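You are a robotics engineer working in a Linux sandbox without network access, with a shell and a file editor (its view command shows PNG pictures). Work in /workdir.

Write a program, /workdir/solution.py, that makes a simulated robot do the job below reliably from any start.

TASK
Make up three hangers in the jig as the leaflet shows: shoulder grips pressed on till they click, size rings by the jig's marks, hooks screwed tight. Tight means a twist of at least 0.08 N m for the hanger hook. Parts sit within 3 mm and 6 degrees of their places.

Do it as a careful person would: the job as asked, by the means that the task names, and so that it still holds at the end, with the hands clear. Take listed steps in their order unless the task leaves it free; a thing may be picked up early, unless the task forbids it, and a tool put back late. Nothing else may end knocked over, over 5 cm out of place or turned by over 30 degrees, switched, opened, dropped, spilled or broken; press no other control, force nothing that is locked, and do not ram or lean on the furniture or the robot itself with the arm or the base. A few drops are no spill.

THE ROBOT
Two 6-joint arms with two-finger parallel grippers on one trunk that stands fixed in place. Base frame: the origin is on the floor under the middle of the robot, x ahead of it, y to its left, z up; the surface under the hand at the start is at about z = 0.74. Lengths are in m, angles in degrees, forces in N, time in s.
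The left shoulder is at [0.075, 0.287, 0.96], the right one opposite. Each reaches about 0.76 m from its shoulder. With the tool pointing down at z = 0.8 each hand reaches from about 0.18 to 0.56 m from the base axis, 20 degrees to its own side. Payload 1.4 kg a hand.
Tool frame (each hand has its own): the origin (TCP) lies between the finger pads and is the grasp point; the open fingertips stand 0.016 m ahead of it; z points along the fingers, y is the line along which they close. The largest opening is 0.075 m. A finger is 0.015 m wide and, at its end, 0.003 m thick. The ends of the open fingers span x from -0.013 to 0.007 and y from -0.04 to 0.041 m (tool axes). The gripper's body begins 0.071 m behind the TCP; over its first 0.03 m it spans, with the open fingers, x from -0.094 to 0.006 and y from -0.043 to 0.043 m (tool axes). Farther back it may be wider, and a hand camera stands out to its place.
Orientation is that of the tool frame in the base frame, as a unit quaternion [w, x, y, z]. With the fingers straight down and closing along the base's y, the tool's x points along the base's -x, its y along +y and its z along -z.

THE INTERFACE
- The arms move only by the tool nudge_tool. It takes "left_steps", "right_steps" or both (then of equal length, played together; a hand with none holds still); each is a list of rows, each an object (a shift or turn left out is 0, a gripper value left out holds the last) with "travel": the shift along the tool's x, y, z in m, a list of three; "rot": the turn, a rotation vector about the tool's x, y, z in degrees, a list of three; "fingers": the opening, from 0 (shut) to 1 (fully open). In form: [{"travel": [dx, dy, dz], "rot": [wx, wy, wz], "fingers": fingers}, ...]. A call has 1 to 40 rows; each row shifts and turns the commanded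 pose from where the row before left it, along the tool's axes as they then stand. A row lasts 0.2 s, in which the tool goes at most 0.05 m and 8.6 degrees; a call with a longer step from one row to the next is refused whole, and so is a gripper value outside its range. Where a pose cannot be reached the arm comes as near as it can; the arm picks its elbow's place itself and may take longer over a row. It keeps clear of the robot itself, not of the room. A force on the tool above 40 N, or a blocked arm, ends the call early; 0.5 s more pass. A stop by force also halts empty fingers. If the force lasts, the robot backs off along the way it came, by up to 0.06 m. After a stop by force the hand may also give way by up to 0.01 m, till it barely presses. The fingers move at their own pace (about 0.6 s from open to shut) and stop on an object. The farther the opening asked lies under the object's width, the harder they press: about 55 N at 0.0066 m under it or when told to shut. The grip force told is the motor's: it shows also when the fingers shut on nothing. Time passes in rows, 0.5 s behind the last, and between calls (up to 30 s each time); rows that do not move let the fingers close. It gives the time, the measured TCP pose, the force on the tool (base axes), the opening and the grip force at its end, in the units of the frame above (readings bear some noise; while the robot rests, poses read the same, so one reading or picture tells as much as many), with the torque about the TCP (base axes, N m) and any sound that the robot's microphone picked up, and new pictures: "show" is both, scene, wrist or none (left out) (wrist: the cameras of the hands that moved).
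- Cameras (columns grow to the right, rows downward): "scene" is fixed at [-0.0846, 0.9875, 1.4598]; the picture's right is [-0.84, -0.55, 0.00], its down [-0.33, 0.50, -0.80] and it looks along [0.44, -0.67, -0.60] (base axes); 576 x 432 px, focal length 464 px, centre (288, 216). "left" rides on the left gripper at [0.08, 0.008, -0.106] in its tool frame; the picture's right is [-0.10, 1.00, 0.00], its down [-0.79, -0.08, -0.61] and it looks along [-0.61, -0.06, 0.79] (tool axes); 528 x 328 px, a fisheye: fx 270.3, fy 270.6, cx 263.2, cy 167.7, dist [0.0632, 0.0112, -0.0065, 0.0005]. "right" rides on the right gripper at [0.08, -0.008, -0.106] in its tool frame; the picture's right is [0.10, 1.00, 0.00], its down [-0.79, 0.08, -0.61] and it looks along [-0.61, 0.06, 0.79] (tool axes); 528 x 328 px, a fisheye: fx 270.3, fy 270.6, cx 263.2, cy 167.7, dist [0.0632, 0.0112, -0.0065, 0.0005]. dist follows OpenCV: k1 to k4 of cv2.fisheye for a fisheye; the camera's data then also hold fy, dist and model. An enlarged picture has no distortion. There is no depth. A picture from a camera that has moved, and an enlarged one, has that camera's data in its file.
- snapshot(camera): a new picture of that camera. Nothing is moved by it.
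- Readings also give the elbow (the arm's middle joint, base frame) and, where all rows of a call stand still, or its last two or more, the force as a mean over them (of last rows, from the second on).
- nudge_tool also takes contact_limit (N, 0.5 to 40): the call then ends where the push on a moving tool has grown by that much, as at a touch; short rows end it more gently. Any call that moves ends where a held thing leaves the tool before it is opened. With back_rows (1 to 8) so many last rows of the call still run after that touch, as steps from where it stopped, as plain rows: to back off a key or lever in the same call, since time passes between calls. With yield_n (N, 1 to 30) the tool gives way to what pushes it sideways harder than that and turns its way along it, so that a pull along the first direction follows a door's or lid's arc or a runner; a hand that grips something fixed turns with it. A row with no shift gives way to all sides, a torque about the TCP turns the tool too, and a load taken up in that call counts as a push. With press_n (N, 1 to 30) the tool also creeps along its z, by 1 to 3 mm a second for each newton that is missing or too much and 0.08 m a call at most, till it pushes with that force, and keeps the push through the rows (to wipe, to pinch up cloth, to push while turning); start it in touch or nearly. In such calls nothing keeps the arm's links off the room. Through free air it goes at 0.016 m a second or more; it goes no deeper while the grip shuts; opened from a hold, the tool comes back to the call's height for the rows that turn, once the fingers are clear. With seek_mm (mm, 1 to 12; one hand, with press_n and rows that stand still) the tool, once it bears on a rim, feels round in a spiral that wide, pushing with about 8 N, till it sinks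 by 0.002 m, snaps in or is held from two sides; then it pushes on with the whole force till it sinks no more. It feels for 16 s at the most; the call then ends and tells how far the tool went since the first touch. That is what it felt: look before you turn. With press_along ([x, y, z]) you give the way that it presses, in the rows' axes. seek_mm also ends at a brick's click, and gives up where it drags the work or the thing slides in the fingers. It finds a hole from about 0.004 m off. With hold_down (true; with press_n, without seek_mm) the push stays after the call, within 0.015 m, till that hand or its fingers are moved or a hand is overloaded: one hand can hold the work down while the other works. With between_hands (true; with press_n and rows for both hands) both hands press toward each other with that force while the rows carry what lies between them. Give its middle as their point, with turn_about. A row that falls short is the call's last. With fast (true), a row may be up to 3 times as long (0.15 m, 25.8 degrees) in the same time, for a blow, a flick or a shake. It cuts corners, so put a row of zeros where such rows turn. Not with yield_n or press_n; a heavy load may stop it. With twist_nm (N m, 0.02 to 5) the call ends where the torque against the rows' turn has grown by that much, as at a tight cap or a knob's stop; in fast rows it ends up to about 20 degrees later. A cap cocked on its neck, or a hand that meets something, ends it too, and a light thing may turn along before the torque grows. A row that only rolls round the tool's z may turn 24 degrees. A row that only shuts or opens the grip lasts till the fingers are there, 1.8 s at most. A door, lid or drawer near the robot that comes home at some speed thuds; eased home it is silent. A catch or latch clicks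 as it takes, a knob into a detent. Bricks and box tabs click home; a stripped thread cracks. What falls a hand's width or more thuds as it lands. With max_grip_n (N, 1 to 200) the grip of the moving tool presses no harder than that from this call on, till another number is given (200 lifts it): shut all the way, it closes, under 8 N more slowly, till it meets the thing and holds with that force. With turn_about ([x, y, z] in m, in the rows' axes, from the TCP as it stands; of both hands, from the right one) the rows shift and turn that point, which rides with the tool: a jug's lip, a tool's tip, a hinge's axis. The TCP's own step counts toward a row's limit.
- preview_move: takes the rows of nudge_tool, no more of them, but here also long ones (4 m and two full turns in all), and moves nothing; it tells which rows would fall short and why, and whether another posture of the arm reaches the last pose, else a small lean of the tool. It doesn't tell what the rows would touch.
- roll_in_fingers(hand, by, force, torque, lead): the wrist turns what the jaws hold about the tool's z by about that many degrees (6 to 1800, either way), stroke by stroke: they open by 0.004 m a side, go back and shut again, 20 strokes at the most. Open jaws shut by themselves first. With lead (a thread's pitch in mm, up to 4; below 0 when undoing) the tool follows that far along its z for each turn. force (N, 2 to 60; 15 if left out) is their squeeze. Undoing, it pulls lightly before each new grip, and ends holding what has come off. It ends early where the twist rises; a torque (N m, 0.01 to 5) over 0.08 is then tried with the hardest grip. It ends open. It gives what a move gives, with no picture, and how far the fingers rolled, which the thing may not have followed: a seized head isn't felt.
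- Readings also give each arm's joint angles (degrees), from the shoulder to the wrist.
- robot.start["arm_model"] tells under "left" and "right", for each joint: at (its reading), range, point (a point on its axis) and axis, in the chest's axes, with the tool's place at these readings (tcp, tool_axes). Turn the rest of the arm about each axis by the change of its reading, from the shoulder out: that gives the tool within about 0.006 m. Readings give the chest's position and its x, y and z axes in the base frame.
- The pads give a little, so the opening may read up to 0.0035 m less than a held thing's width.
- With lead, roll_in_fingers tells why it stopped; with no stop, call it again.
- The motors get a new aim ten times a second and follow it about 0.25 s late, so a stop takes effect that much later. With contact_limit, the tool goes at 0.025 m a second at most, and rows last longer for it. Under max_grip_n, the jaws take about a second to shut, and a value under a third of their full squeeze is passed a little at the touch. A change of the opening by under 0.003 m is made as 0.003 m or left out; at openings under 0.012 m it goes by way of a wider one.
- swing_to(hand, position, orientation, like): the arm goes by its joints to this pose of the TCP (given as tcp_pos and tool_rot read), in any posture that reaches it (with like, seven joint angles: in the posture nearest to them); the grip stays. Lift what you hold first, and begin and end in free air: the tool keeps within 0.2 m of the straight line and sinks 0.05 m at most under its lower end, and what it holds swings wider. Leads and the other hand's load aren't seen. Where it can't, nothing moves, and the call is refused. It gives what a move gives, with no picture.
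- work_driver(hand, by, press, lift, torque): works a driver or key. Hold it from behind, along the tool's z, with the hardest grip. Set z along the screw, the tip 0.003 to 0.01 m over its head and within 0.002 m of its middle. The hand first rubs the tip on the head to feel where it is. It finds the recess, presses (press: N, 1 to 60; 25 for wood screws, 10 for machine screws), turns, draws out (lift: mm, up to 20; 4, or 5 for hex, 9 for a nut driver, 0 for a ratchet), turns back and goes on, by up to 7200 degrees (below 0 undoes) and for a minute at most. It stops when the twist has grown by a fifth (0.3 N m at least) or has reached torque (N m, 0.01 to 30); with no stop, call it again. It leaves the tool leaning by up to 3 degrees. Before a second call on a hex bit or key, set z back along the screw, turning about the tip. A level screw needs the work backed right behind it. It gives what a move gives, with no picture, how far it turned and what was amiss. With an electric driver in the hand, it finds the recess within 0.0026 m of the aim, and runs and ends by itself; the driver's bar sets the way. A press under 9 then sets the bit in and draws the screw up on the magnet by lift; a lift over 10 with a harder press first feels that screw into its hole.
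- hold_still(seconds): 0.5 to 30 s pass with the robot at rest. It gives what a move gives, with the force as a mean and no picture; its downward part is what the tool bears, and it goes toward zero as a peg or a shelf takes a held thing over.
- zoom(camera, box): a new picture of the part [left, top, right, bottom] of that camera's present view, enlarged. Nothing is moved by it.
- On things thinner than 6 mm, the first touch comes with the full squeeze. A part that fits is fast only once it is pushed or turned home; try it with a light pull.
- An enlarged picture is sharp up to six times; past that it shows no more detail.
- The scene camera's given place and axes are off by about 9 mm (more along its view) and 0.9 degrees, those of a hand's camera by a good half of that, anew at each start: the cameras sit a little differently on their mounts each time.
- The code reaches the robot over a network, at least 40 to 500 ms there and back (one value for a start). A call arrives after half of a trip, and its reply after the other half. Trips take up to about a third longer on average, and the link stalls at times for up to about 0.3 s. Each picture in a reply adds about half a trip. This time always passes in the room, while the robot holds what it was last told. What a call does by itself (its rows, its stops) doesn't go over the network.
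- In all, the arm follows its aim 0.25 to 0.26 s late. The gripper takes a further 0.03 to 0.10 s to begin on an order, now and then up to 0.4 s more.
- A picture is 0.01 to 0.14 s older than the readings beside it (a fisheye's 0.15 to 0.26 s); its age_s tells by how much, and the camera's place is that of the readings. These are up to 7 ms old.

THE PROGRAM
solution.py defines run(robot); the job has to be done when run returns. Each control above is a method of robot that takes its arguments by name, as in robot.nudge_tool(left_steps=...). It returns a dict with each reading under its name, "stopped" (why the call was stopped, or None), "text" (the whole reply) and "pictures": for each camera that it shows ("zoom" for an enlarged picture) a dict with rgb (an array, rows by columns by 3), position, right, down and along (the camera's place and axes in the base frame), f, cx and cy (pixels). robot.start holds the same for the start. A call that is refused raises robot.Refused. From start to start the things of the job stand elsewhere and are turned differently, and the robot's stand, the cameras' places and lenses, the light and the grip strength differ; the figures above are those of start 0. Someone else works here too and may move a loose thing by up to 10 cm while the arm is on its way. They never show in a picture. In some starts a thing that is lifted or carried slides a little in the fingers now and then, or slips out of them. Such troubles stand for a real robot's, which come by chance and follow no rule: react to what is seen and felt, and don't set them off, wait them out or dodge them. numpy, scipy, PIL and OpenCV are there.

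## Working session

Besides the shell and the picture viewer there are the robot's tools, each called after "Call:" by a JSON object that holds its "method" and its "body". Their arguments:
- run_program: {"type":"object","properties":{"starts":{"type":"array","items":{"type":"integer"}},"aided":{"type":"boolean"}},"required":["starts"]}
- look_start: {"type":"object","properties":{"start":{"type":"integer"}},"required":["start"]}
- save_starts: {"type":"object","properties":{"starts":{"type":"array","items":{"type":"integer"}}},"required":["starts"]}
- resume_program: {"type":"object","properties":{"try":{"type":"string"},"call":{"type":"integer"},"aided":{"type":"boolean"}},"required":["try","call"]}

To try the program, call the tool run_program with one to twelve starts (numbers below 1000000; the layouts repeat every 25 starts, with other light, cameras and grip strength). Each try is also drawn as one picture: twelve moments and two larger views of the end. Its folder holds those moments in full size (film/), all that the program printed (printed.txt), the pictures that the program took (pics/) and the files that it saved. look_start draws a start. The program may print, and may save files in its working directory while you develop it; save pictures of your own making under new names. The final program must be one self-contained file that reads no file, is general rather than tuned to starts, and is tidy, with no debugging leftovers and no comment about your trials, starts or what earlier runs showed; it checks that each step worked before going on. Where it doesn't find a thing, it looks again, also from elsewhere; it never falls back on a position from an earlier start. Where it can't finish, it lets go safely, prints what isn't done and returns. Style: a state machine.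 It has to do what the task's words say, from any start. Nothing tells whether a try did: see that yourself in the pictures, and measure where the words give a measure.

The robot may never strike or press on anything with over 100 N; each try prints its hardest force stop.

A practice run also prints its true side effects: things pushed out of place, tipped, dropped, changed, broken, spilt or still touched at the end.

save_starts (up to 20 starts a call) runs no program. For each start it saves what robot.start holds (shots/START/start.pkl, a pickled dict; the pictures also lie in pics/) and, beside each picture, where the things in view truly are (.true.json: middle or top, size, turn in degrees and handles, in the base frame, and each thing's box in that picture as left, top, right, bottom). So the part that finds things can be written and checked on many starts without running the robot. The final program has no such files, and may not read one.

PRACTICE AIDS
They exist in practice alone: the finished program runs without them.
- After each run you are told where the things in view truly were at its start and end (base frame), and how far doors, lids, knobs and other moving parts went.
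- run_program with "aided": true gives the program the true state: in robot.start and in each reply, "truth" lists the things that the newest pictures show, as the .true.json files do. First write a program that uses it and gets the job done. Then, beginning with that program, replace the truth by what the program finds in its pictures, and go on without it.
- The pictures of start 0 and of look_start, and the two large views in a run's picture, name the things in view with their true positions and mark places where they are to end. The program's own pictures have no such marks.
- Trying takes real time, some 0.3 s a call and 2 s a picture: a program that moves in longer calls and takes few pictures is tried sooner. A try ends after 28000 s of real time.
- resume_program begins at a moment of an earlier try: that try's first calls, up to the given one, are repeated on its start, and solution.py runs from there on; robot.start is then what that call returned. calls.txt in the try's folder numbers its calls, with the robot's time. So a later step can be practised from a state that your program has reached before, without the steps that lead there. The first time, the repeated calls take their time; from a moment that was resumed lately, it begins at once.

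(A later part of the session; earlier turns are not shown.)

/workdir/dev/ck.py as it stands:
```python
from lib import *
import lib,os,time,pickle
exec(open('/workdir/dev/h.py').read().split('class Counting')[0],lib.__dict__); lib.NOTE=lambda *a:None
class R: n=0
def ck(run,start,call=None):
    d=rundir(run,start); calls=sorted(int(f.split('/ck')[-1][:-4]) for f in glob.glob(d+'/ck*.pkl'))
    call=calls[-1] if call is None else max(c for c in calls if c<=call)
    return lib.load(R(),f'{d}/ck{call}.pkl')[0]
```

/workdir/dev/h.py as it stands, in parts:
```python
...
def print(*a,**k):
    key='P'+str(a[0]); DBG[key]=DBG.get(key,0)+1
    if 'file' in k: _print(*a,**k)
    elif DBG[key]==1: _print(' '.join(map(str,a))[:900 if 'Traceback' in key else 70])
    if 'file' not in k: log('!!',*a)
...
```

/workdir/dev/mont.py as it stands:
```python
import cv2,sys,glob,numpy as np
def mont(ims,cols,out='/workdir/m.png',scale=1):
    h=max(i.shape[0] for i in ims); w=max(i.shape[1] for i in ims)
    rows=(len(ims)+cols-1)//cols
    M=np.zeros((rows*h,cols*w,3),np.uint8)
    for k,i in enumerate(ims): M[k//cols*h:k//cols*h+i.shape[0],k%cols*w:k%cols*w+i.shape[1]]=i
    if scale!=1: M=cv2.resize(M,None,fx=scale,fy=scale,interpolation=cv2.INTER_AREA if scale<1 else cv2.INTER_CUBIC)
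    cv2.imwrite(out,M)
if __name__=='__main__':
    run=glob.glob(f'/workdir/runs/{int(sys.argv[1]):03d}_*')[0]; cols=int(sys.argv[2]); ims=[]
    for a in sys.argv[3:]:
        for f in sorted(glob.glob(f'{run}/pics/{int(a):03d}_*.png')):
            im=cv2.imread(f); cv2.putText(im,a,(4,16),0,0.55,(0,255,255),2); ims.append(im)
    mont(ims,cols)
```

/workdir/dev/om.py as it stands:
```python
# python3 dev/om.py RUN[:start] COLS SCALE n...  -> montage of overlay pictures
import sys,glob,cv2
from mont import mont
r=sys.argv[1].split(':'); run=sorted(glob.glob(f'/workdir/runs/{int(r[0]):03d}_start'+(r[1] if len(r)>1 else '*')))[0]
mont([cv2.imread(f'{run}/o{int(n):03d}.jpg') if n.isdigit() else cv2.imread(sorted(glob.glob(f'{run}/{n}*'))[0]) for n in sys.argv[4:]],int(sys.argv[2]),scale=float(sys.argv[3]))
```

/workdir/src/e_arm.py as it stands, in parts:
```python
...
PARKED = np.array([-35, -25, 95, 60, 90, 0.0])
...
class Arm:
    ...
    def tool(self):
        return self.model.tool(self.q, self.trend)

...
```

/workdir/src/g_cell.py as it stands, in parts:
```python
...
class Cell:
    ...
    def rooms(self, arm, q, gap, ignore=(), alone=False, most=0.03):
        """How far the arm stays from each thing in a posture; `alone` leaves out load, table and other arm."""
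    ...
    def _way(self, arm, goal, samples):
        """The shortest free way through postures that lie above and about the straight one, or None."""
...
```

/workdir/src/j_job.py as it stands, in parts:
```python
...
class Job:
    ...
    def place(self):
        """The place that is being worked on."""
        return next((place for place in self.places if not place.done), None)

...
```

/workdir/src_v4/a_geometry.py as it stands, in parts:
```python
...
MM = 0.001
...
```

Call:
{"method": "run_program", "body": {"starts": [60,61,62,63,64,65,66,67,68,69,70,71]}}

```text
start 60: the program ran to its end; ended at 3094 s after 1686 calls; force stops 0; side effects: none; picture: runs/044_start60/film.png
truly, at the start (base frame, m): hanger bar middle [0.51, 0.496, 0.746], turned -179.0 degrees; red size ring middle [0.352, -0.194, 0.747], turned 49.0 degrees; hanger bar middle [0.488, 0.65, 0.746], turned -179.0 degrees; green size ring middle [0.312, -0.338, 0.747], turned 101.0 degrees; hanger bar middle [0.47, -0.068, 0.746], turned -1.0 degrees; yellow size ring middle [0.423, -0.221, 0.747], turned -4.0 degrees; hanger hook middle [0.655, -0.169, 0.794], turned -61.0 degrees; shoulder grip middle [0.337, 0.379, 0.748], turned -36.0 degrees; shoulder grip middle [0.34, 0.328, 0.748], turned -84.0 degrees; hanger hook middle [0.594, -0.203, 0.794], turned -61.0 degrees; shoulder grip middle [0.293, 0.224, 0.748], turned 87.0 degrees; shoulder grip middle [0.351, 0.271, 0.748], turned 113.0 degrees; hanger hook middle [0.533, -0.236, 0.794], turned -61.0 degrees; shoulder grip middle [0.35, 0.133, 0.748], turned -117.0 degrees; shoulder grip middle [0.305, 0.047, 0.748], turned -111.0 degrees; hook holder middle [0.594, -0.202, 0.751], turned -61.0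 degrees
truly, at the end (base frame, m): hanger bar middle [0.495, 0.22, 0.819], turned 90.0 degrees; red size ring middle [0.567, 0.219, 0.851], turned 103.0 degrees; hanger bar middle [0.566, 0.219, 0.82], turned 90.0 degrees; green size ring middle [0.494, 0.22, 0.851], turned -178.0 degrees; hanger bar middle [0.434, 0.216, 0.833], turned 90.0 degrees; yellow size ring middle [0.446, 0.216, 0.863], turned 39.0 degrees; hanger hook middle [0.463, 0.215, 0.912], turned -73.0 degrees; shoulder grip middle [0.495, 0.376, 0.789], turned -90.0 degrees; shoulder grip middle [0.495, 0.064, 0.789], turned -90.0 degrees; hanger hook middle [0.568, 0.219, 0.9], turned -52.0 degrees; shoulder grip middle [0.425, 0.373, 0.807], turned -90.0 degrees; shoulder grip middle [0.423, 0.061, 0.803], turned 89.0 degrees; hanger hook middle [0.495, 0.22, 0.9], turned -89.0 degrees; shoulder grip middle [0.565, 0.063, 0.789], turned -90.0 degrees; shoulder grip middle [0.565, 0.375, 0.789], turned -90.0 degrees
SLIP grip at 0.347 0.134 0.897 thud
DELIVER: the grip slipped out of the fingers
FASTEN: the bar is not to be seen
Not done: the hook of the near hanger
calls 1686 cpu 450 done 14 MB 151

start 61: the program ran to its end; ended at 5913 s after 3002 calls; force stops 0; side effects: none; picture: runs/044_start61/film.png
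truly, at the start (base frame, m): hanger bar middle [0.52, 0.502, 0.746], turned -180.0 degrees; red size ring middle [0.376, -0.139, 0.747], turned 168.0 degrees; hanger bar middle [0.512, 0.651, 0.746], turned 174.0 degrees; green size ring middle [0.371, -0.188, 0.747], turned 152.0 degrees; hanger bar middle [0.462, -0.048, 0.746], turned 1.0 degrees; yellow size ring middle [0.456, -0.196, 0.747], turned 89.0 degrees; hanger hook middle [0.715, -0.17, 0.794], turned -70.0 degrees; shoulder grip middle [0.309, 0.349, 0.748], turned -80.0 degrees; shoulder grip middle [0.357, 0.293, 0.748], turned 19.0 degrees; hanger hook middle [0.65, -0.195, 0.794], turned -70.0 degrees; shoulder grip middle [0.313, 0.209, 0.748], turned -12.0 degrees; shoulder grip middle [0.368, 0.191, 0.748], turned -135.0 degrees; hanger hook middle [0.584, -0.219, 0.794], turned -70.0 degrees; shoulder grip middle [0.366, 0.106, 0.748], turned 0.0 degrees; shoulder grip middle [0.3, 0.055, 0.748], turned -164.0 degrees; scrap tray middle [0.47, -0.62, 0.755], turned -90.0 degrees
truly, at the end (base frame, m): hanger bar middle [0.495, 0.22, 0.819], turned 90.0 degrees; red size ring middle [0.566, 0.219, 0.851], turned 164.0 degrees; hanger bar middle [0.565, 0.219, 0.819], turned 90.0 degrees; green size ring middle [0.495, 0.22, 0.851], turned 164.0 degrees; hanger bar middle [0.424, 0.221, 0.82], turned 90.0 degrees; yellow size ring middle [0.422, 0.22, 0.851], turned 79.0 degrees; hanger hook middle [0.616, 0.041, 0.782], turned -52.0 degrees; shoulder grip middle [0.495, 0.376, 0.789], turned -91.0 degrees; shoulder grip middle [0.426, 0.377, 0.789], turned -90.0 degrees; hanger hook middle [0.565, 0.219, 0.9], turned -67.0 degrees; shoulder grip middle [0.565, 0.063, 0.789], turned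 90.0 degrees; shoulder grip middle [0.425, 0.065, 0.789], turned -90.0 degrees; hanger hook middle [0.495, 0.22, 0.9], turned -87.0 degrees; shoulder grip middle [0.494, 0.064, 0.789], turned 90.0 degrees; shoulder grip middle [0.565, 0.375, 0.789], turned -90.0 degrees
SLIP hook at 0.602 0.052 0.964 thud
DELIVER: the hook slipped out of the fingers
SURVEY: not all are found: hook
Not done: the hook of the near hanger
calls 3002 cpu 730 done 14 MB 150

start 62: the program ran to its end; ended at 2605 s after 1252 calls; force stops 0; side effects: none; picture: runs/044_start62/film.png
truly, at the start (base frame, m): hanger bar middle [0.475, 0.654, 0.746], turned 180.0 degrees; red size ring middle [0.451, -0.19, 0.747], turned 135.0 degrees; hanger bar middle [0.521, 0.786, 0.746], turned 170.0 degrees; green size ring middle [0.303, -0.023, 0.747], turned 118.0 degrees; hanger bar middle [0.475, 0.085, 0.746], turned 0.0 degrees; yellow size ring middle [0.438, -0.125, 0.747], turned -56.0 degrees; hanger hook middle [0.6, -0.019, 0.794], turned -90.0 degrees; shoulder grip middle [0.298, 0.573, 0.748], turned -154.0 degrees; shoulder grip middle [0.341, 0.475, 0.748], turned 168.0 degrees; hanger hook middle [0.53, -0.019, 0.794], turned -90.0 degrees; shoulder grip middle [0.286, 0.387, 0.748], turned -13.0 degrees; shoulder grip middle [0.35, 0.363, 0.748], turned 104.0 degrees; hanger hook middle [0.46, -0.02, 0.794], turned -90.0 degrees; shoulder grip middle [0.296, 0.317, 0.748], turned 71.0 degrees; shoulder grip middle [0.303, 0.193, 0.748], turned -11.0 degrees; scrap tray middle [0.47, -0.47, 0.755], turned -90.0 degrees
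truly, at the end (base frame, m): hanger bar middle [0.546, 0.501, 0.804], turned 170.0 degrees; red size ring middle [0.451, -0.19, 0.747], turned 135.0 degrees; hanger bar middle [0.521, 0.786, 0.746], turned 170.0 degrees; green size ring middle [0.303, -0.023, 0.747], turned 118.0 degrees; hanger bar middle [0.565, 0.369, 0.819], turned -90.0 degrees; yellow size ring middle [0.438, -0.125, 0.747], turned -56.0 degrees; hanger hook middle [0.6, -0.019, 0.794], turned -90.0 degrees; shoulder grip middle [0.298, 0.573, 0.748], turned -154.0 degrees; shoulder grip middle [0.341, 0.475, 0.748], turned 168.0 degrees; hanger hook middle [0.53, -0.019, 0.794], turned -90.0 degrees; shoulder grip middle [0.286, 0.387, 0.748], turned -13.0 degrees; shoulder grip middle [0.35, 0.363, 0.748], turned 104.0 degrees; hanger hook middle [0.46, -0.02, 0.794], turned -90.0 degrees; shoulder grip middle [0.296, 0.317, 0.748], turned 71.0 degrees; shoulder grip middle [0.303, 0.193, 0.748], turned -11.0 degrees
SLIP bar at 0.495 0.450 0.932 None
DELIVER: the bar slipped out of the fingers
SURVEY: not all are found: bar
Not done: the bar of the middle hanger, the bar of the near hanger, th
calls 1252 cpu 772 done 1 MB 146

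start 63: the program ran to its end; ended at 4363 s after 2777 calls; force stops 0; side effects: none; picture: runs/044_start63/film.png
truly, at the start (base frame, m): hanger bar middle [0.525, 0.504, 0.746], turned 180.0 degrees; red size ring middle [0.369, -0.19, 0.747], turned 152.0 degrees; hanger bar middle [0.616, 0.613, 0.746], turned -179.0 degrees; green size ring middle [0.431, -0.234, 0.747], turned 121.0 degrees; hanger bar middle [0.501, -0.051, 0.746], turned -1.0 degrees; yellow size ring middle [0.48, -0.157, 0.747], turned -17.0 degrees; hanger hook middle [0.626, -0.234, 0.794], turned -99.0 degrees; shoulder grip middle [0.378, 0.317, 0.748], turned -30.0 degrees; shoulder grip middle [0.35, 0.389, 0.748], turned 12.0 degrees; hanger hook middle [0.557, -0.222, 0.794], turned -99.0 degrees; shoulder grip middle [0.397, 0.203, 0.748], turned -76.0 degrees; shoulder grip middle [0.347, 0.214, 0.748], turned 66.0 degrees; hanger hook middle [0.488, -0.211, 0.794], turned -99.0 degrees; shoulder grip middle [0.373, 0.136, 0.748], turned -88.0 degrees; shoulder grip middle [0.335, 0.038, 0.748], turned 117.0 degrees; hook holder middle [0.557, -0.222, 0.751], turned -99.0 degrees
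truly, at the end (base frame, m): hanger bar middle [0.615, 0.22, 0.819], turned 90.0 degrees; red size ring middle [0.615, 0.219, 0.851], turned 151.0 degrees; hanger bar middle [0.546, 0.22, 0.82], turned 90.0 degrees; green size ring middle [0.547, 0.221, 0.851], turned 148.0 degrees; hanger bar middle [0.475, 0.221, 0.82], turned 90.0 degrees; yellow size ring middle [0.476, 0.22, 0.851], turned -15.0 degrees; hanger hook middle [0.549, 0.22, 0.9], turned -75.0 degrees; shoulder grip middle [0.545, 0.064, 0.789], turned -90.0 degrees; shoulder grip middle [0.476, 0.377, 0.789], turned 90.0 degrees; hanger hook middle [0.615, 0.22, 0.9], turned -178.0 degrees; shoulder grip middle [0.615, 0.064, 0.789], turned -90.0 degrees; shoulder grip middle [0.475, 0.065, 0.789], turned 90.0 degrees; hanger hook middle [0.695, 0.095, 0.744], turned 169.0 degrees; shoulder grip middle [0.615, 0.376, 0.789], turned -90.0 degrees; shoulder grip middle [0.545, 0.376, 0.789], turned 90.0 degrees
PICK: the grip is not where it was
SLIP hook at 0.611 0.161 0.956 None
DELIVER: the hook slipped out of the fingers
CHOOSE: no arm can bring a hook to its place
Not done: the hook of the near hanger
calls 2777 cpu 675 done 14 MB 152

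start 64: the program ran to its end; ended at 2668 s after 1715 calls; force stops 0; side effects: none; picture: runs/044_start64/film.png
truly, at the start (base frame, m): hanger bar middle [0.429, 0.488, 0.746], turned -179.0 degrees; red size ring middle [0.288, -0.172, 0.747], turned 120.0 degrees; hanger bar middle [0.412, 0.624, 0.746], turned -174.0 degrees; green size ring middle [0.295, -0.26, 0.747], turned -156.0 degrees; hanger bar middle [0.432, -0.072, 0.746], turned 3.0 degrees; yellow size ring middle [0.378, -0.182, 0.747], turned -93.0 degrees; hanger hook middle [0.643, -0.229, 0.794], turned -97.0 degrees; shoulder grip middle [0.293, 0.294, 0.748], turned -23.0 degrees; shoulder grip middle [0.243, 0.238, 0.748], turned -19.0 degrees; hanger hook middle [0.573, -0.22, 0.794], turned -97.0 degrees; shoulder grip middle [0.316, 0.166, 0.748], turned -48.0 degrees; shoulder grip middle [0.252, 0.168, 0.748], turned -179.0 degrees; hanger hook middle [0.504, -0.212, 0.794], turned -97.0 degrees; shoulder grip middle [0.265, 0.09, 0.748], turned -2.0 degrees; shoulder grip middle [0.257, 0.025, 0.748], turned -38.0 degrees; hook holder middle [0.573, -0.22, 0.751], turned -97.0 degrees
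truly, at the end (base frame, m): hanger bar middle [0.516, 0.22, 0.82], turned 90.0 degrees; red size ring middle [0.518, 0.219, 0.851], turned 154.0 degrees; hanger bar middle [0.445, 0.22, 0.819], turned 90.0 degrees; green size ring middle [0.445, 0.221, 0.851], turned -104.0 degrees; hanger bar middle [0.375, 0.221, 0.819], turned 90.0 degrees; yellow size ring middle [0.375, 0.221, 0.851], turned -73.0 degrees; hanger hook middle [0.375, 0.22, 0.9], turned -88.0 degrees; shoulder grip middle [0.376, 0.377, 0.789], turned -90.0 degrees; shoulder grip middle [0.444, 0.064, 0.789], turned -90.0 degrees; hanger hook middle [0.519, 0.22, 0.9], turned -76.0 degrees; shoulder grip middle [0.374, 0.065, 0.789], turned -90.0 degrees; shoulder grip middle [0.446, 0.376, 0.789], turned -90.0 degrees; hanger hook middle [0.445, 0.22, 0.9], turned -103.0 degrees; shoulder grip middle [0.515, 0.064, 0.789], turned 90.0 degrees; shoulder grip middle [0.515, 0.376, 0.789], turned 90.0 degrees
SLIP bar at 0.377 0.622 0.781 None
DELIVER: the bar slipped out of the fingers
DELIVER: the right arm cannot reach that far
PICK: the grip is not where it was
All three hangers are made up.
calls 1715 cpu 420 done 15 MB 151

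start 65: the program ran to its end; ended at 4253 s after 2667 calls; force stops 0; side effects: none; picture: runs/044_start65/film.png
truly, at the start (base frame, m): hanger bar middle [0.496, 0.546, 0.746], turned -178.0 degrees; red size ring middle [0.46, -0.104, 0.747], turned -24.0 degrees; hanger bar middle [0.511, 0.679, 0.746], turned 174.0 degrees; green size ring middle [0.407, -0.194, 0.747], turned 108.0 degrees; hanger bar middle [0.528, -0.016, 0.746], turned -1.0 degrees; yellow size ring middle [0.379, -0.098, 0.747], turned -98.0 degrees; hanger hook middle [0.673, -0.153, 0.794], turned -104.0 degrees; shoulder grip middle [0.307, 0.408, 0.748], turned -92.0 degrees; shoulder grip middle [0.36, 0.423, 0.748], turned 78.0 degrees; hanger hook middle [0.605, -0.136, 0.794], turned -104.0 degrees; shoulder grip middle [0.342, 0.329, 0.748], turned -36.0 degrees; shoulder grip middle [0.292, 0.207, 0.748], turned -48.0 degrees; hanger hook middle [0.537, -0.119, 0.794], turned -104.0 degrees; shoulder grip middle [0.363, 0.251, 0.748], turned 132.0 degrees; shoulder grip middle [0.279, 0.108, 0.748], turned -37.0 degrees; scrap tray middle [0.47, -0.57, 0.755], turned -90.0 degrees
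truly, at the end (base frame, m): hanger bar middle [0.495, 0.269, 0.82], turned 90.0 degrees; red size ring middle [0.565, 0.271, 0.851], turned 10.0 degrees; hanger bar middle [0.565, 0.27, 0.819], turned 90.0 degrees; green size ring middle [0.493, 0.269, 0.851], turned 123.0 degrees; hanger bar middle [0.426, 0.27, 0.819], turned 90.0 degrees; yellow size ring middle [0.426, 0.27, 0.851], turned -76.0 degrees; hanger hook middle [0.63, 0.23, 0.744], turned -8.0 degrees; shoulder grip middle [0.496, 0.425, 0.789], turned -90.0 degrees; shoulder grip middle [0.565, 0.426, 0.789], turned 90.0 degrees; hanger hook middle [0.604, -0.136, 0.794], turned -104.0 degrees; shoulder grip middle [0.564, 0.114, 0.789], turned -90.0 degrees; shoulder grip middle [0.495, 0.113, 0.789], turned -90.0 degrees; hanger hook middle [0.565, 0.27, 0.9], turned -90.0 degrees; shoulder grip middle [0.425, 0.114, 0.789], turned 91.0 degrees; shoulder grip middle [0.426, 0.426, 0.789], turned 90.0 degrees
SLIP hook at 0.616 0.079 0.926 None
DELIVER: the hook slipped out of the fingers
SURVEY: not all are found: hook
Not done: the hook of the middle hanger, the hook of the near hanger
calls 2667 cpu 647 done 13 MB 148

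start 66: the program ran to its end; ended at 3691 s after 2039 calls; force stops 0; side effects: none; picture: runs/044_start66/film.png
truly, at the start (base frame, m): hanger bar middle [0.425, 0.554, 0.746], turned 180.0 degrees; red size ring middle [0.288, -0.205, 0.747], turned -79.0 degrees; hanger bar middle [0.435, 0.695, 0.746], turned -169.0 degrees; green size ring middle [0.298, -0.137, 0.747], turned -30.0 degrees; hanger bar middle [0.487, -0.038, 0.746], turned 0.0 degrees; yellow size ring middle [0.366, -0.149, 0.747], turned 75.0 degrees; hanger hook middle [0.6, -0.174, 0.794], turned -91.0 degrees; shoulder grip middle [0.293, 0.349, 0.748], turned -44.0 degrees; shoulder grip middle [0.288, 0.442, 0.748], turned 71.0 degrees; hanger hook middle [0.53, -0.173, 0.794], turned -91.0 degrees; shoulder grip middle [0.267, 0.29, 0.748], turned -17.0 degrees; shoulder grip middle [0.293, 0.128, 0.748], turned -89.0 degrees; hanger hook middle [0.46, -0.172, 0.794], turned -91.0 degrees; shoulder grip middle [0.299, 0.196, 0.748], turned -111.0 degrees; shoulder grip middle [0.25, 0.074, 0.748], turned 118.0 degrees; hook holder middle [0.53, -0.173, 0.751], turned -91.0 degrees
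truly, at the end (base frame, m): hanger bar middle [0.446, 0.27, 0.82], turned 90.0 degrees; red size ring middle [0.515, 0.269, 0.851], turned -65.0 degrees; hanger bar middle [0.375, 0.27, 0.819], turned 90.0 degrees; green size ring middle [0.447, 0.27, 0.851], turned -23.0 degrees; hanger bar middle [0.515, 0.269, 0.819], turned 90.0 degrees; yellow size ring middle [0.375, 0.269, 0.851], turned 84.0 degrees; hanger hook middle [0.375, 0.27, 0.9], turned -104.0 degrees; shoulder grip middle [0.374, 0.114, 0.789], turned -90.0 degrees; shoulder grip middle [0.445, 0.114, 0.789], turned -90.0 degrees; hanger hook middle [0.449, 0.27, 0.9], turned -72.0 degrees; shoulder grip middle [0.514, 0.113, 0.789], turned -90.0 degrees; shoulder grip middle [0.516, 0.425, 0.789], turned -90.0 degrees; hanger hook middle [0.515, 0.269, 0.9], turned -89.0 degrees; shoulder grip middle [0.376, 0.426, 0.789], turned 90.0 degrees; shoulder grip middle [0.445, 0.426, 0.789], turned -90.0 degrees; scrap tray middle [0.42, -0.57, 0.755], turned -90.0 degrees
DELIVER: the bar is not to be seen at its spot
SLIP ring at 0.389 -0.104 0.796 None
DELIVER: the ring slipped out of the fingers
All three hangers are made up.
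calls 2039 cpu 439 done 15 MB 151

start 67: the program ran to its end; ended at 2664 s after 1754 calls; force stops 0; side effects: none; picture: runs/044_start67/film.png
truly, at the start (base frame, m): hanger bar middle [0.425, 0.504, 0.746], turned 180.0 degrees; red size ring middle [0.331, -0.249, 0.747], turned 164.0 degrees; hanger bar middle [0.414, 0.653, 0.746], turned -171.0 degrees; green size ring middle [0.276, -0.183, 0.747], turned -156.0 degrees; hanger bar middle [0.449, -0.082, 0.746], turned -3.0 degrees; yellow size ring middle [0.377, -0.212, 0.747], turned -138.0 degrees; hanger hook middle [0.585, -0.213, 0.794], turned -102.0 degrees; shoulder grip middle [0.321, 0.4, 0.748], turned 140.0 degrees; shoulder grip middle [0.301, 0.325, 0.748], turned -75.0 degrees; hanger hook middle [0.517, -0.198, 0.794], turned -102.0 degrees; shoulder grip middle [0.234, 0.272, 0.748], turned -83.0 degrees; shoulder grip middle [0.302, 0.217, 0.748], turned -155.0 degrees; hanger hook middle [0.448, -0.184, 0.794], turned -102.0 degrees; shoulder grip middle [0.304, 0.144, 0.748], turned 7.0 degrees; shoulder grip middle [0.273, 0.044, 0.748], turned 63.0 degrees; hook holder middle [0.517, -0.198, 0.751], turned -102.0 degrees
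truly, at the end (base frame, m): hanger bar middle [0.515, 0.22, 0.819], turned 90.0 degrees; red size ring middle [0.514, 0.22, 0.851], turned -180.0 degrees; hanger bar middle [0.445, 0.22, 0.819], turned 90.0 degrees; green size ring middle [0.446, 0.22, 0.851], turned -118.0 degrees; hanger bar middle [0.375, 0.22, 0.819], turned 90.0 degrees; yellow size ring middle [0.375, 0.221, 0.851], turned 22.0 degrees; hanger hook middle [0.375, 0.22, 0.9], turned -86.0 degrees; shoulder grip middle [0.374, 0.064, 0.789], turned 90.0 degrees; shoulder grip middle [0.444, 0.064, 0.789], turned -90.0 degrees; hanger hook middle [0.515, 0.22, 0.9], turned -85.0 degrees; shoulder grip middle [0.376, 0.376, 0.789], turned 90.0 degrees; shoulder grip middle [0.516, 0.376, 0.789], turned -90.0 degrees; hanger hook middle [0.445, 0.22, 0.9], turned -89.0 degrees; shoulder grip middle [0.514, 0.064, 0.789], turned 89.0 degrees; shoulder grip middle [0.446, 0.376, 0.789], turned -90.0 degrees
SLIP ring at 0.449 0.051 0.899 thud, thud
DELIVER: the ring slipped out of the fingers
All three hangers are made up.
calls 1754 cpu 486 done 15 MB 170

start 68: the program ran to its end; ended at 2827 s after 1716 calls; force stops 0; side effects: none; picture: runs/044_start68/film.png
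truly, at the start (base frame, m): hanger bar middle [0.425, 0.504, 0.746], turned 180.0 degrees; red size ring middle [0.402, -0.175, 0.747], turned 12.0 degrees; hanger bar middle [0.472, 0.647, 0.746], turned 173.0 degrees; green size ring middle [0.27, -0.13, 0.747], turned -91.0 degrees; hanger bar middle [0.432, -0.047, 0.746], turned -2.0 degrees; yellow size ring middle [0.422, -0.261, 0.747], turned -166.0 degrees; hanger hook middle [0.624, -0.197, 0.794], turned -100.0 degrees; shoulder grip middle [0.25, 0.421, 0.748], turned -110.0 degrees; shoulder grip middle [0.281, 0.339, 0.748], turned -177.0 degrees; hanger hook middle [0.555, -0.184, 0.794], turned -100.0 degrees; shoulder grip middle [0.327, 0.104, 0.748], turned -85.0 degrees; shoulder grip middle [0.275, 0.115, 0.748], turned 52.0 degrees; hanger hook middle [0.487, -0.172, 0.794], turned -100.0 degrees; shoulder grip middle [0.241, 0.193, 0.748], turned 153.0 degrees; shoulder grip middle [0.318, 0.04, 0.748], turned -92.0 degrees; hook holder middle [0.555, -0.184, 0.751], turned -100.0 degrees
truly, at the end (base frame, m): hanger bar middle [0.515, 0.22, 0.819], turned 90.0 degrees; red size ring middle [0.514, 0.221, 0.851], turned 7.0 degrees; hanger bar middle [0.445, 0.22, 0.819], turned 90.0 degrees; green size ring middle [0.445, 0.22, 0.851], turned -52.0 degrees; hanger bar middle [0.375, 0.22, 0.819], turned 90.0 degrees; yellow size ring middle [0.375, 0.221, 0.851], turned -166.0 degrees; hanger hook middle [0.375, 0.22, 0.9], turned -89.0 degrees; shoulder grip middle [0.444, 0.065, 0.789], turned 90.0 degrees; shoulder grip middle [0.514, 0.064, 0.789], turned 90.0 degrees; hanger hook middle [0.515, 0.22, 0.9], turned -74.0 degrees; shoulder grip middle [0.374, 0.064, 0.789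], turned -90.0 degrees; shoulder grip middle [0.445, 0.376, 0.789], turned -90.0 degrees; hanger hook middle [0.445, 0.22, 0.9], turned -88.0 degrees; shoulder grip middle [0.375, 0.376, 0.789], turned 89.0 degrees; shoulder grip middle [0.516, 0.376, 0.789], turned -90.0 degrees
SLIP bar at 0.431 0.575 0.856 None
DELIVER: the bar slipped out of the fingers
All three hangers are made up.
calls 1716 cpu 393 done 15 MB 151

start 69: the program ran to its end; ended at 3378 s after 1855 calls; force stops 0; side effects: none; picture: runs/044_start69/film.png
truly, at the start (base frame, m): hanger bar middle [0.551, 0.537, 0.746], turned -179.0 degrees; red size ring middle [0.285, -0.173, 0.747], turned -175.0 degrees; hanger bar middle [0.565, 0.691, 0.746], turned 174.0 degrees; green size ring middle [0.43, -0.256, 0.747], turned 81.0 degrees; hanger bar middle [0.461, -0.01, 0.746], turned -5.0 degrees; yellow size ring middle [0.391, -0.184, 0.747], turned 102.0 degrees; hanger hook middle [0.625, -0.12, 0.794], turned -84.0 degrees; shoulder grip middle [0.356, 0.412, 0.748], turned 104.0 degrees; shoulder grip middle [0.31, 0.386, 0.748], turned -174.0 degrees; hanger hook middle [0.555, -0.127, 0.794], turned -84.0 degrees; shoulder grip middle [0.349, 0.341, 0.748], turned -165.0 degrees; shoulder grip middle [0.35, 0.292, 0.748], turned -171.0 degrees; hanger hook middle [0.486, -0.134, 0.794], turned -84.0 degrees; shoulder grip middle [0.318, 0.21, 0.748], turned 113.0 degrees; shoulder grip middle [0.322, 0.15, 0.748], turned 170.0 degrees; scrap tray middle [0.47, -0.57, 0.755], turned -90.0 degrees
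truly, at the end (base frame, m): hanger bar middle [0.565, 0.27, 0.819], turned 90.0 degrees; red size ring middle [0.565, 0.271, 0.851], turned -173.0 degrees; hanger bar middle [0.495, 0.27, 0.819], turned 90.0 degrees; green size ring middle [0.495, 0.271, 0.851], turned 116.0 degrees; hanger bar middle [0.425, 0.271, 0.819], turned 90.0 degrees; yellow size ring middle [0.424, 0.271, 0.851], turned 97.0 degrees; hanger hook middle [0.495, 0.27, 0.9], turned -58.0 degrees; shoulder grip middle [0.566, 0.426, 0.789], turned 90.0 degrees; shoulder grip middle [0.565, 0.114, 0.789], turned 90.0 degrees; hanger hook middle [0.425, 0.27, 0.9], turned -81.0 degrees; shoulder grip middle [0.425, 0.427, 0.789], turned -90.0 degrees; shoulder grip middle [0.494, 0.114, 0.789], turned -90.0 degrees; hanger hook middle [0.565, 0.27, 0.9], turned 1.0 degrees; shoulder grip middle [0.496, 0.426, 0.789], turned 90.0 degrees; shoulder grip middle [0.425, 0.115, 0.789], turned 90.0 degrees
DELIVER: the grip slipped out of the fingers
PICK: the grip is not where it was
SLIP ring at 0.493 0.021 0.850 None
DELIVER: the ring slipped out of the fingers
All three hangers are made up.
calls 1855 cpu 490 done 15 MB 153

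start 70: the program ran to its end; ended at 4854 s after 2002 calls; force stops 0; side effects: none; picture: runs/044_start70/film.png
truly, at the start (base frame, m): hanger bar middle [0.471, 0.497, 0.746], turned 179.0 degrees; red size ring middle [0.396, -0.193, 0.747], turned -6.0 degrees; hanger bar middle [0.548, 0.647, 0.746], turned 173.0 degrees; green size ring middle [0.402, -0.134, 0.747], turned 152.0 degrees; hanger bar middle [0.532, -0.052, 0.746], turned -1.0 degrees; yellow size ring middle [0.348, -0.253, 0.747], turned -175.0 degrees; hanger hook middle [0.639, -0.205, 0.794], turned -79.0 degrees; shoulder grip middle [0.307, 0.351, 0.748], turned -128.0 degrees; shoulder grip middle [0.363, 0.355, 0.748], turned -173.0 degrees; hanger hook middle [0.57, -0.218, 0.794], turned -79.0 degrees; shoulder grip middle [0.296, 0.264, 0.748], turned -115.0 degrees; shoulder grip middle [0.333, 0.2, 0.748], turned -44.0 degrees; hanger hook middle [0.501, -0.231, 0.794], turned -79.0 degrees; shoulder grip middle [0.342, 0.131, 0.748], turned 4.0 degrees; shoulder grip middle [0.288, 0.138, 0.748], turned 3.0 degrees; scrap tray middle [0.47, -0.62, 0.755], turned -90.0 degrees
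truly, at the end (base frame, m): hanger bar middle [0.565, 0.22, 0.819], turned 90.0 degrees; red size ring middle [0.396, -0.193, 0.747], turned -6.0 degrees; hanger bar middle [0.495, 0.22, 0.819], turned 90.0 degrees; green size ring middle [0.402, -0.134, 0.747], turned 152.0 degrees; hanger bar middle [0.425, 0.219, 0.819], turned 90.0 degrees; hanger hook middle [0.639, -0.205, 0.794], turned -79.0 degrees; shoulder grip middle [0.307, 0.351, 0.748], turned -128.0 degrees; shoulder grip middle [0.363, 0.355, 0.748], turned -173.0 degrees; hanger hook middle [0.57, -0.218, 0.794], turned -79.0 degrees; shoulder grip middle [0.296, 0.264, 0.748], turned -115.0 degrees; shoulder grip middle [0.565, 0.064, 0.789], turned -90.0 degrees; hanger hook middle [0.501, -0.231, 0.794], turned -79.0 degrees; shoulder grip middle [0.566, 0.376, 0.789], turned 90.0 degrees
SLIP grip at 0.485 0.344 0.897 None
DELIVER: the grip slipped out of the fingers
SURVEY: not all are found: grip
Not done: the left grip of the middle hanger, the right grip of the mi
calls 2002 cpu 1849 done 5 MB 147

start 71: the program ran to its end; ended at 3191 s after 1881 calls; force stops 0; side effects: none; picture: runs/044_start71/film.png
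truly, at the start (base frame, m): hanger bar middle [0.512, 0.59, 0.746], turned 176.0 degrees; red size ring middle [0.292, -0.04, 0.747], turned -67.0 degrees; hanger bar middle [0.495, 0.753, 0.746], turned -167.0 degrees; green size ring middle [0.336, -0.032, 0.747], turned -61.0 degrees; hanger bar middle [0.486, 0.049, 0.746], turned 0.0 degrees; yellow size ring middle [0.421, -0.048, 0.747], turned -7.0 degrees; hanger hook middle [0.619, -0.058, 0.794], turned -83.0 degrees; shoulder grip middle [0.347, 0.485, 0.748], turned 92.0 degrees; shoulder grip middle [0.28, 0.491, 0.748], turned -48.0 degrees; hanger hook middle [0.549, -0.066, 0.794], turned -83.0 degrees; shoulder grip middle [0.314, 0.356, 0.748], turned 136.0 degrees; shoulder grip middle [0.348, 0.297, 0.748], turned -156.0 degrees; hanger hook middle [0.48, -0.074, 0.794], turned -83.0 degrees; shoulder grip middle [0.334, 0.151, 0.748], turned -50.0 degrees; shoulder grip middle [0.341, 0.227, 0.748], turned -43.0 degrees; scrap tray middle [0.47, -0.52, 0.755], turned -90.0 degrees
truly, at the end (base frame, m): hanger bar middle [0.425, 0.32, 0.819], turned 90.0 degrees; red size ring middle [0.565, 0.319, 0.851], turned -4.0 degrees; hanger bar middle [0.495, 0.32, 0.819], turned 90.0 degrees; green size ring middle [0.495, 0.321, 0.851], turned -57.0 degrees; hanger bar middle [0.565, 0.319, 0.819], turned -90.0 degrees; yellow size ring middle [0.425, 0.32, 0.851], turned 74.0 degrees; hanger hook middle [0.425, 0.32, 0.9], turned -60.0 degrees; shoulder grip middle [0.566, 0.475, 0.789], turned 90.0 degrees; shoulder grip middle [0.494, 0.164, 0.789], turned -90.0 degrees; hanger hook middle [0.495, 0.32, 0.9], turned -90.0 degrees; shoulder grip middle [0.424, 0.164, 0.789], turned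 90.0 degrees; shoulder grip middle [0.496, 0.476, 0.789], turned -90.0 degrees; hanger hook middle [0.565, 0.319, 0.9], turned -78.0 degrees; shoulder grip middle [0.565, 0.163, 0.789], turned -90.0 degrees; shoulder grip middle [0.426, 0.476, 0.789], turned 90.0 degrees
SLIP bar at 0.339 0.733 0.799 None
DELIVER: the bar slipped out of the fingers
DELIVER: the grip is not to be seen at its spot
All three hangers are made up.
calls 1881 cpu 426 done 15 MB 149
```

```bash
cd /workdir && awk '/PICK.*hook of the near/ {p=1} p' runs/044_start60/log.txt | cut -c1-150 | head -130
```

```text
PICK call 1544 cpu 394 [the hook of the near hanger] hook at 0.623 -0.168 right w48 final tilt 53>53
  o601 c1550 r hook 0.85/252/0.97/0 | -2.5 -0.6 0.3 0.2 -0.3 2.3
  o602 c1553 r hook 0.86/227/0.97/6 | -0.7 2.5 -1.3 -0.5 0.5 -1.9
  o603 c1556 r hook 0.89/247/0.97/1 | 0.4 0.4 0.4 0.4 -0.9 0.2
  gap 44.6 off -0.1 0.2 -0.1 0.3 0.1 -0.1 q 4 60 66 9 59 0
  o604 c1568 r hook* 0.84/223/0.99/0 | 1.0 -0.7 0.5 -0.2 -1.0 -0.1
DELIVER call 1568 cpu 396 [the hook of the near hanger] 
  o605 c1571 r jig 0.88/621/0.71/0 | 0.2 0.1 0.2 0.0 -0.0 -0.0
  o606 c1572 r hook* 0.82/221/0.94/5 | -4.8 -0.4 1.5 0.1 3.0 -1.2
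  o607 c1575 r jig 0.90/464/0.67/1 | 0.3 -0.4 -0.1 0.0 0.0 -0.1
  o608 c1576 r hook* 0.82/221/0.94/0 | -1.2 -0.2 0.2 -0.3 1.3 -0.4
  o609 c1579 l jig 0.85/700/0.88/1 | -0.3 0.6 0.3 0.0 0.0 -0.0
  o610 c1580 r bar 0.91/130/0.90/5 | 0.2 1.3 0.4 0.1 0.1 -0.3
  stud r 0.92/16 -0.34 -0.12
  o611 c1581 l bar 0.92/161/0.73/4 | 0.2 -1.1 -0.1 -0.1 -0.1 0.3
  stud l 0.83/28 -0.08 0.28
  o612,613 c1581 r hook* 0.80/353/0.95/1 | 1.7 0.4 -0.5 0.3 -1.3 0.6
  miss 4.03 2.52 0.00 1.09 -0.68 -0.74 q 58 48 61 20 111 43
  lined 13 -0.25 0.11 -0.00 0.71 0.53 -0.45
  o614 c1596 r bar 0.93/77/0.62/7 | -0.8 1.9 -0.4 0.0 -0.3 -0.1
  stud r 0.92/28 -0.19 -0.07
  o615 c1597 l bar 0.91/167/0.73/6 | 1.1 -1.1 0.2 -0.1 -0.4 0.2
  stud l 0.89/30 -0.01 0.07
  o616,617 c1597 r hook* 0.85/360/0.96/1 | -0.4 0.1 0.1 0.0 0.8 2.1
  miss -1.49 0.67 -0.00 0.66 -0.71 -2.39 q 58 48 62 19 111 43
  lined 2 -0.22 0.06 -0.00 0.90 -0.79 -3.46
  o618 c1600 r bar 0.95/87/0.67/4 | -0.9 1.4 -0.2 0.0 0.2 -0.0
  stud r 0.97/28 -0.10 -0.03
  o619 c1603 l bar 0.92/165/0.73/5 | 0.8 -1.0 0.0 -0.2 -0.2 0.2
  stud l 0.85/30 0.02 -0.07
  o620,621 c1603 r hook* 0.83/360/0.96/0 | -0.2 -0.0 0.1 -0.0 -0.0 0.4
  miss 0.50 -0.44 -0.00 0.90 -0.28 -3.77 q 58 48 62 19 111 42
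  lined 1 0.20 -0.12 -0.00 0.88 -0.29 -3.74
  o622 c1605 r bar 0.97/89/0.63/2 | -0.8 1.1 -0.1 0.0 0.3 -0.1
  stud r 0.96/28 0.08 0.03
  o623 c1606 l bar 0.93/165/0.73/6 | 0.9 -1.1 0.1 -0.1 -0.3 0.3
  stud l 0.86/30 0.01 0.00
  o624,625 c1606 r hook* 0.85/359/0.97/0 | -0.2 -0.1 0.1 -0.0 0.2 0.4
  miss 0.49 -0.40 -0.00 0.89 -0.37 -4.13 q 58 48 62 18 110 42
  lined 5 -0.15 0.24 -0.00 0.86 -0.30 -3.52
  o626 c1614 r bar 0.88/128/0.90/9 | 1.2 1.7 0.3 0.0 -2.6 0.3
  stud r 0.00/0 0.00 0.00
  o627 c1615 l bar 0.91/140/0.89/11 | 1.4 -0.9 0.2 -0.1 0.5 0.4
  stud l 0.00/0 0.00 0.00
  o628,629 c1615 r hook* 0.78/364/0.96/2 | -1.6 -0.0 0.2 0.3 0.1 -2.7
  depth -0.0 0.2 3.5 3.4 -0.5 0.5
  o630 c1619 r bar 0.92/90/0.93/3 | -0.2 1.4 0.4 0.0 0.4 -0.1
  o631 c1620 l bar 0.89/142/0.87/12 | 1.6 -1.0 0.3 -0.1 0.2 0.3
  o632,633 c1620 r hook 0.83/413/0.96/1 | -0.3 0.0 -0.4 -0.0 -0.4 2.1
  depth 0.1 0.3 3.6 -0.4 0.1 2.9
FASTEN call 1620 cpu 412 [the hook of the near hanger] 
  o634 c1626 l jig 0.75/698/0.74/0 BAD | 0.2 0.4 0.0 0.0 0.0 0.0
  o635 c1627 l bar 0.19/306/0.56/2 BAD | 1.1 -0.4 0.4 -0.0 -1.1 0.1
!! FASTEN: the bar is not to be seen
RECOVER call 1627 cpu 418 [the hook of the near hanger] 
CHOOSE call 1632 cpu 418 [the hook of the near hanger] 
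FASTEN call 1632 cpu 418 [the hook of the near hanger] 
  o636 c1638 l jig 0.75/696/0.76/1 BAD | -0.1 -0.7 -0.2 -0.1 0.0 -0.0
  o637 c1639 l bar 0.16/300/0.45/3 BAD | 1.3 -1.2 0.3 -0.0 -1.4 0.2
!! FASTEN: the bar is not to be seen
RECOVER call 1639 cpu 424 [the hook of the near hanger] 
CHOOSE call 1644 cpu 425 [the hook of the near hanger] 
FASTEN call 1644 cpu 425 [the hook of the near hanger] 
  o638 c1648 l jig 0.76/697/0.79/0 BAD | -0.3 -0.4 0.1 -0.1 0.0 0.0
  o639 c1649 l bar 0.16/301/0.51/4 BAD | 1.2 -1.2 0.0 -0.1 -0.9 0.4
!! FASTEN: the bar is not to be seen
RECOVER call 1649 cpu 431 [the hook of the near hanger] 
CHOOSE call 1654 cpu 431 [the hook of the near hanger] 
FASTEN call 1654 cpu 431 [the hook of the near hanger] 
  o640 c1658 l jig 0.76/697/0.80/0 BAD | 0.1 -0.3 0.0 -0.0 -0.0 -0.0
  o641 c1659 l bar 0.18/306/0.55/10 BAD | 2.7 -0.6 0.8 -0.1 -2.4 0.5
!! FASTEN: the bar is not to be seen
RECOVER call 1659 cpu 438 [the hook of the near hanger] 
CHOOSE call 1664 cpu 438 [the hook of the near hanger] 
FASTEN call 1664 cpu 438 [the hook of the near hanger] 
  o642 c1668 l jig 0.75/698/0.79/1 BAD | 0.3 -0.5 0.2 -0.0 -0.0 -0.1
  o643 c1669 l bar 0.18/303/0.51/3 BAD | 1.4 -0.9 0.4 -0.0 -1.3 0.0
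!! FASTEN: the bar is not to be seen
RECOVER call 1669 cpu 444 [the hook of the near hanger] 
CHOOSE call 1674 cpu 444 [the hook of the near hanger] 
FASTEN call 1674 cpu 444 [the hook of the near hanger] 
  o644 c1678 l jig 0.75/698/0.75/1 BAD | -0.4 -0.3 -0.2 -0.0 0.0 -0.1
  o645 c1679 l bar 0.20/312/0.62/15 BAD | 3.5 0.0 1.2 0.0 -0.5 -0.3
!! FASTEN: the bar is not to be seen
GIVE_UP call 1679 cpu 450 [the hook of the near hanger] 
FINISH call 1684 cpu 450 [the hook of the near hanger] 
!! Not done: the hook of the near hanger
!! calls 1686 cpu 450 done 14 MB 151
```

```bash
cd /workdir && python3 dev/om.py 044:60 4 0.75 628 629 630 631 632 633 634 635; sed -n 1618,1630p runs/044_start60/calls.txt | cut -c1-150
```

```text
1618 2966.7 s nudge_tool
1619 2967.1 s zoom
1620 2967.8 s zoom
1621 2976.4 s nudge_tool
1622 2977.5 s swing_to
1623 2978.6 s nudge_tool
1624 2982.1 s nudge_tool
1625 2983.2 s swing_to
1626 2983.5 s zoom
1627 2988.6 s zoom
1628 2991.2 s hold_still
1629 2992.5 s nudge_tool
1630 2994.6 s nudge_tool
```

View /workdir/m.png

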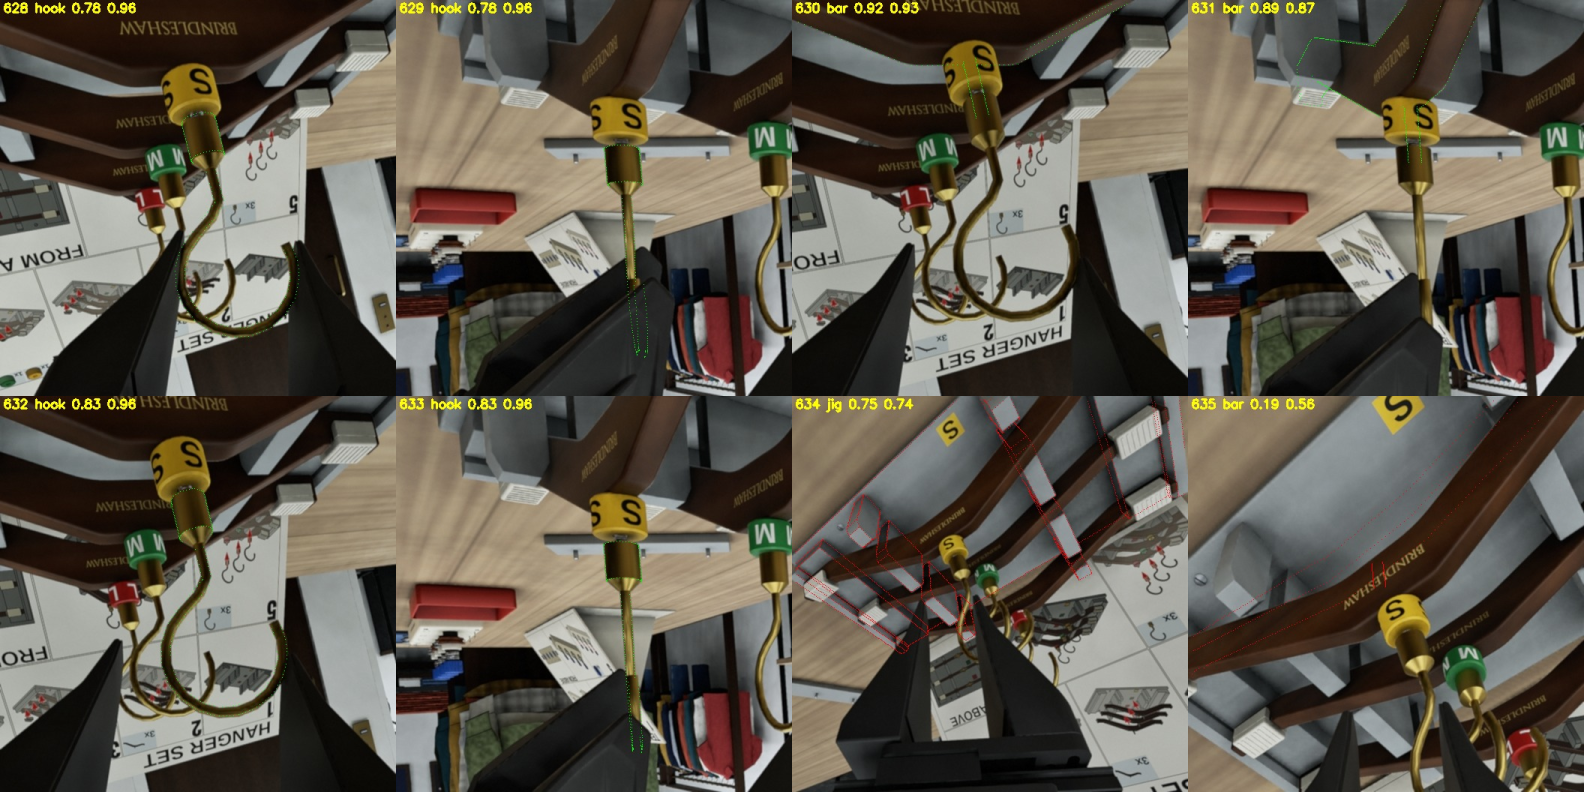

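```bash
cd /workdir/dev && cat > t132.py <<'E'
from ck import *
import lib
job=ck(44,60,1620); cell=job.cell; L,R=cell.arms
hook=job.place.thing
def scan(arm,path,n=60):
    last=arm.q
    for q in path:
        print('leg',np.round(last),'->',np.round(q))
        out=[]
        for k in range(n+1):
            qq=last+(q-last)*k/n
            r=cell.rooms(arm,qq,arm.gap); out.append(f'{r.min()/MM:.0f}')
            if k in(0,1,2,3,4,6,8): print('   ',k,np.round((arm.model.tool(qq)[:3,3]-hook.pose[:3,3])/MM),round(r.min()/MM,1),r.argmin())
        print(' '.join(out)); last=q
print(R.gap,L.gap)
p=cell._way(R,PARKED,0) or cell._way(R,PARKED,60); scan(R,p)
E
python3 t132.py
```

```text
0.0605 0.0241
leg [ 57.  46.  64.  21. 111.  43.] -> [-35. -25.  95.  60.  90.   0.]
    0 [ -8. -14.  71.] 1.1 17
    1 [  3. -26.  78.] -1.9 17
    2 [ 13. -39.  85.] 5.3 17
    3 [ 23. -52.  91.] 16.7 17
    4 [ 32. -66.  98.] 30.0 0
    6 [ 49. -93. 111.] 30.0 0
    8 [  65. -122.  123.] 30.0 0
1 -2 5 17 30 30 30 30 30 30 30 30 30 30 30 30 30 30 30 30 30 30 30 30 30 30 30 30 30 30 30 30 30 30 30 30 30 30 30 30 30 30 30 30 30 30 30 30 30 30 30 30 30 30 30 30 30 30 30 30 30
```

```bash
cd /workdir && sed -n 136,204p src/b_vision.py
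```

```text
def rim(radius, z):
    points = np.insert(disc(radius, 36), 2, z, 1)
    return path_edges(np.vstack([points, points[:1]]))


class Shape:
    """A thing's solids and the edges that it shows in a picture."""

    def __init__(self, solids, edges=(), spacing=2 * MM):
        self.solids = [Solid(corners) for corners in solids]
        self.corners = np.vstack([solid.corners for solid in self.solids])
        self.core = np.vstack([0.7 * solid.corners + 0.3 * solid.middle for solid in self.solids])
        rows = [np.zeros((0, 7))]
        for a, b, radius in edges:
            count = max(1, int(round(np.linalg.norm(b - a) / spacing)))
            points = a + (b - a) * ((np.arange(count) + 0.5) / count)[:, None]
            rows += [np.c_[points, np.tile([*unit(b - a), flank], (count, 1))] for flank in {radius, -radius}]
        rows = np.vstack(rows)
        self.points, self.tangents, self.flanks = rows[:, :3], rows[:, 3:6], rows[:, 6:]
        both = np.vstack([self.corners, self.points])
        self.low, self.high = both.min(0), both.max(0)
        self.middle, self.radius = (self.low + self.high) / 2, np.linalg.norm(self.high - self.low) / 2

    def distance(self, points, most):
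        """A lower bound of the least distance of these points from the solids, capped at `most`."""
        near = points[((points > self.low - most) & (points < self.high + most)).all(1)]
        return min([most] + [solid.distance(near).min() for solid in self.solids if len(near)])

    def hides(self, eye, points, margin):
        out = np.zeros(len(points), bool)
        for solid in self.solids:
            out |= solid.hides(eye, points, margin)
        return out

    def edge_points(self, eye):
        return self.points + self.flanks * unit(np.cross(self.tangents, eye - self.points))

    def outline(self, eye):
        """Edge points and their directions that an eye (in the thing's frame) sees."""
        points = self.edge_points(eye)
        seen = ~self.hides(eye, points, -0.15 * MM)
        return points[seen], self.tangents[seen]


def separation(shape, pose, other, other_pose, most):
    """How far apart two placed shapes are, capped at `most`."""
    between = inverse(other_pose) @ pose
    if np.linalg.norm(carry(between, shape.middle) - other.middle) > shape.radius + other.radius + most:
        return most
    return min(other.distance(carry(between, shape.points), most),
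               shape.distance(carry(inverse(between), other.points), most))


def unhidden(view, points, screens, margin=0.7 * MM):
    """Which points are in the picture and not behind a screen, that is a (shape, pose)."""
    seen = view.inside(view.project(points), 4)
    for shape, pose in screens:
        back = inverse(pose)
        seen[seen] = ~shape.hides(carry(back, view.pose[:3, 3]), carry(back, points[seen]), margin)
    return seen


# ---------------------------------------------------------------- fitting shapes to pictures

MODEL_ERROR, INDEPENDENT_EDGES, FEWEST_EDGES, FULL_SUPPORT = 0.12 * MM, 24, 30, 0.79
```

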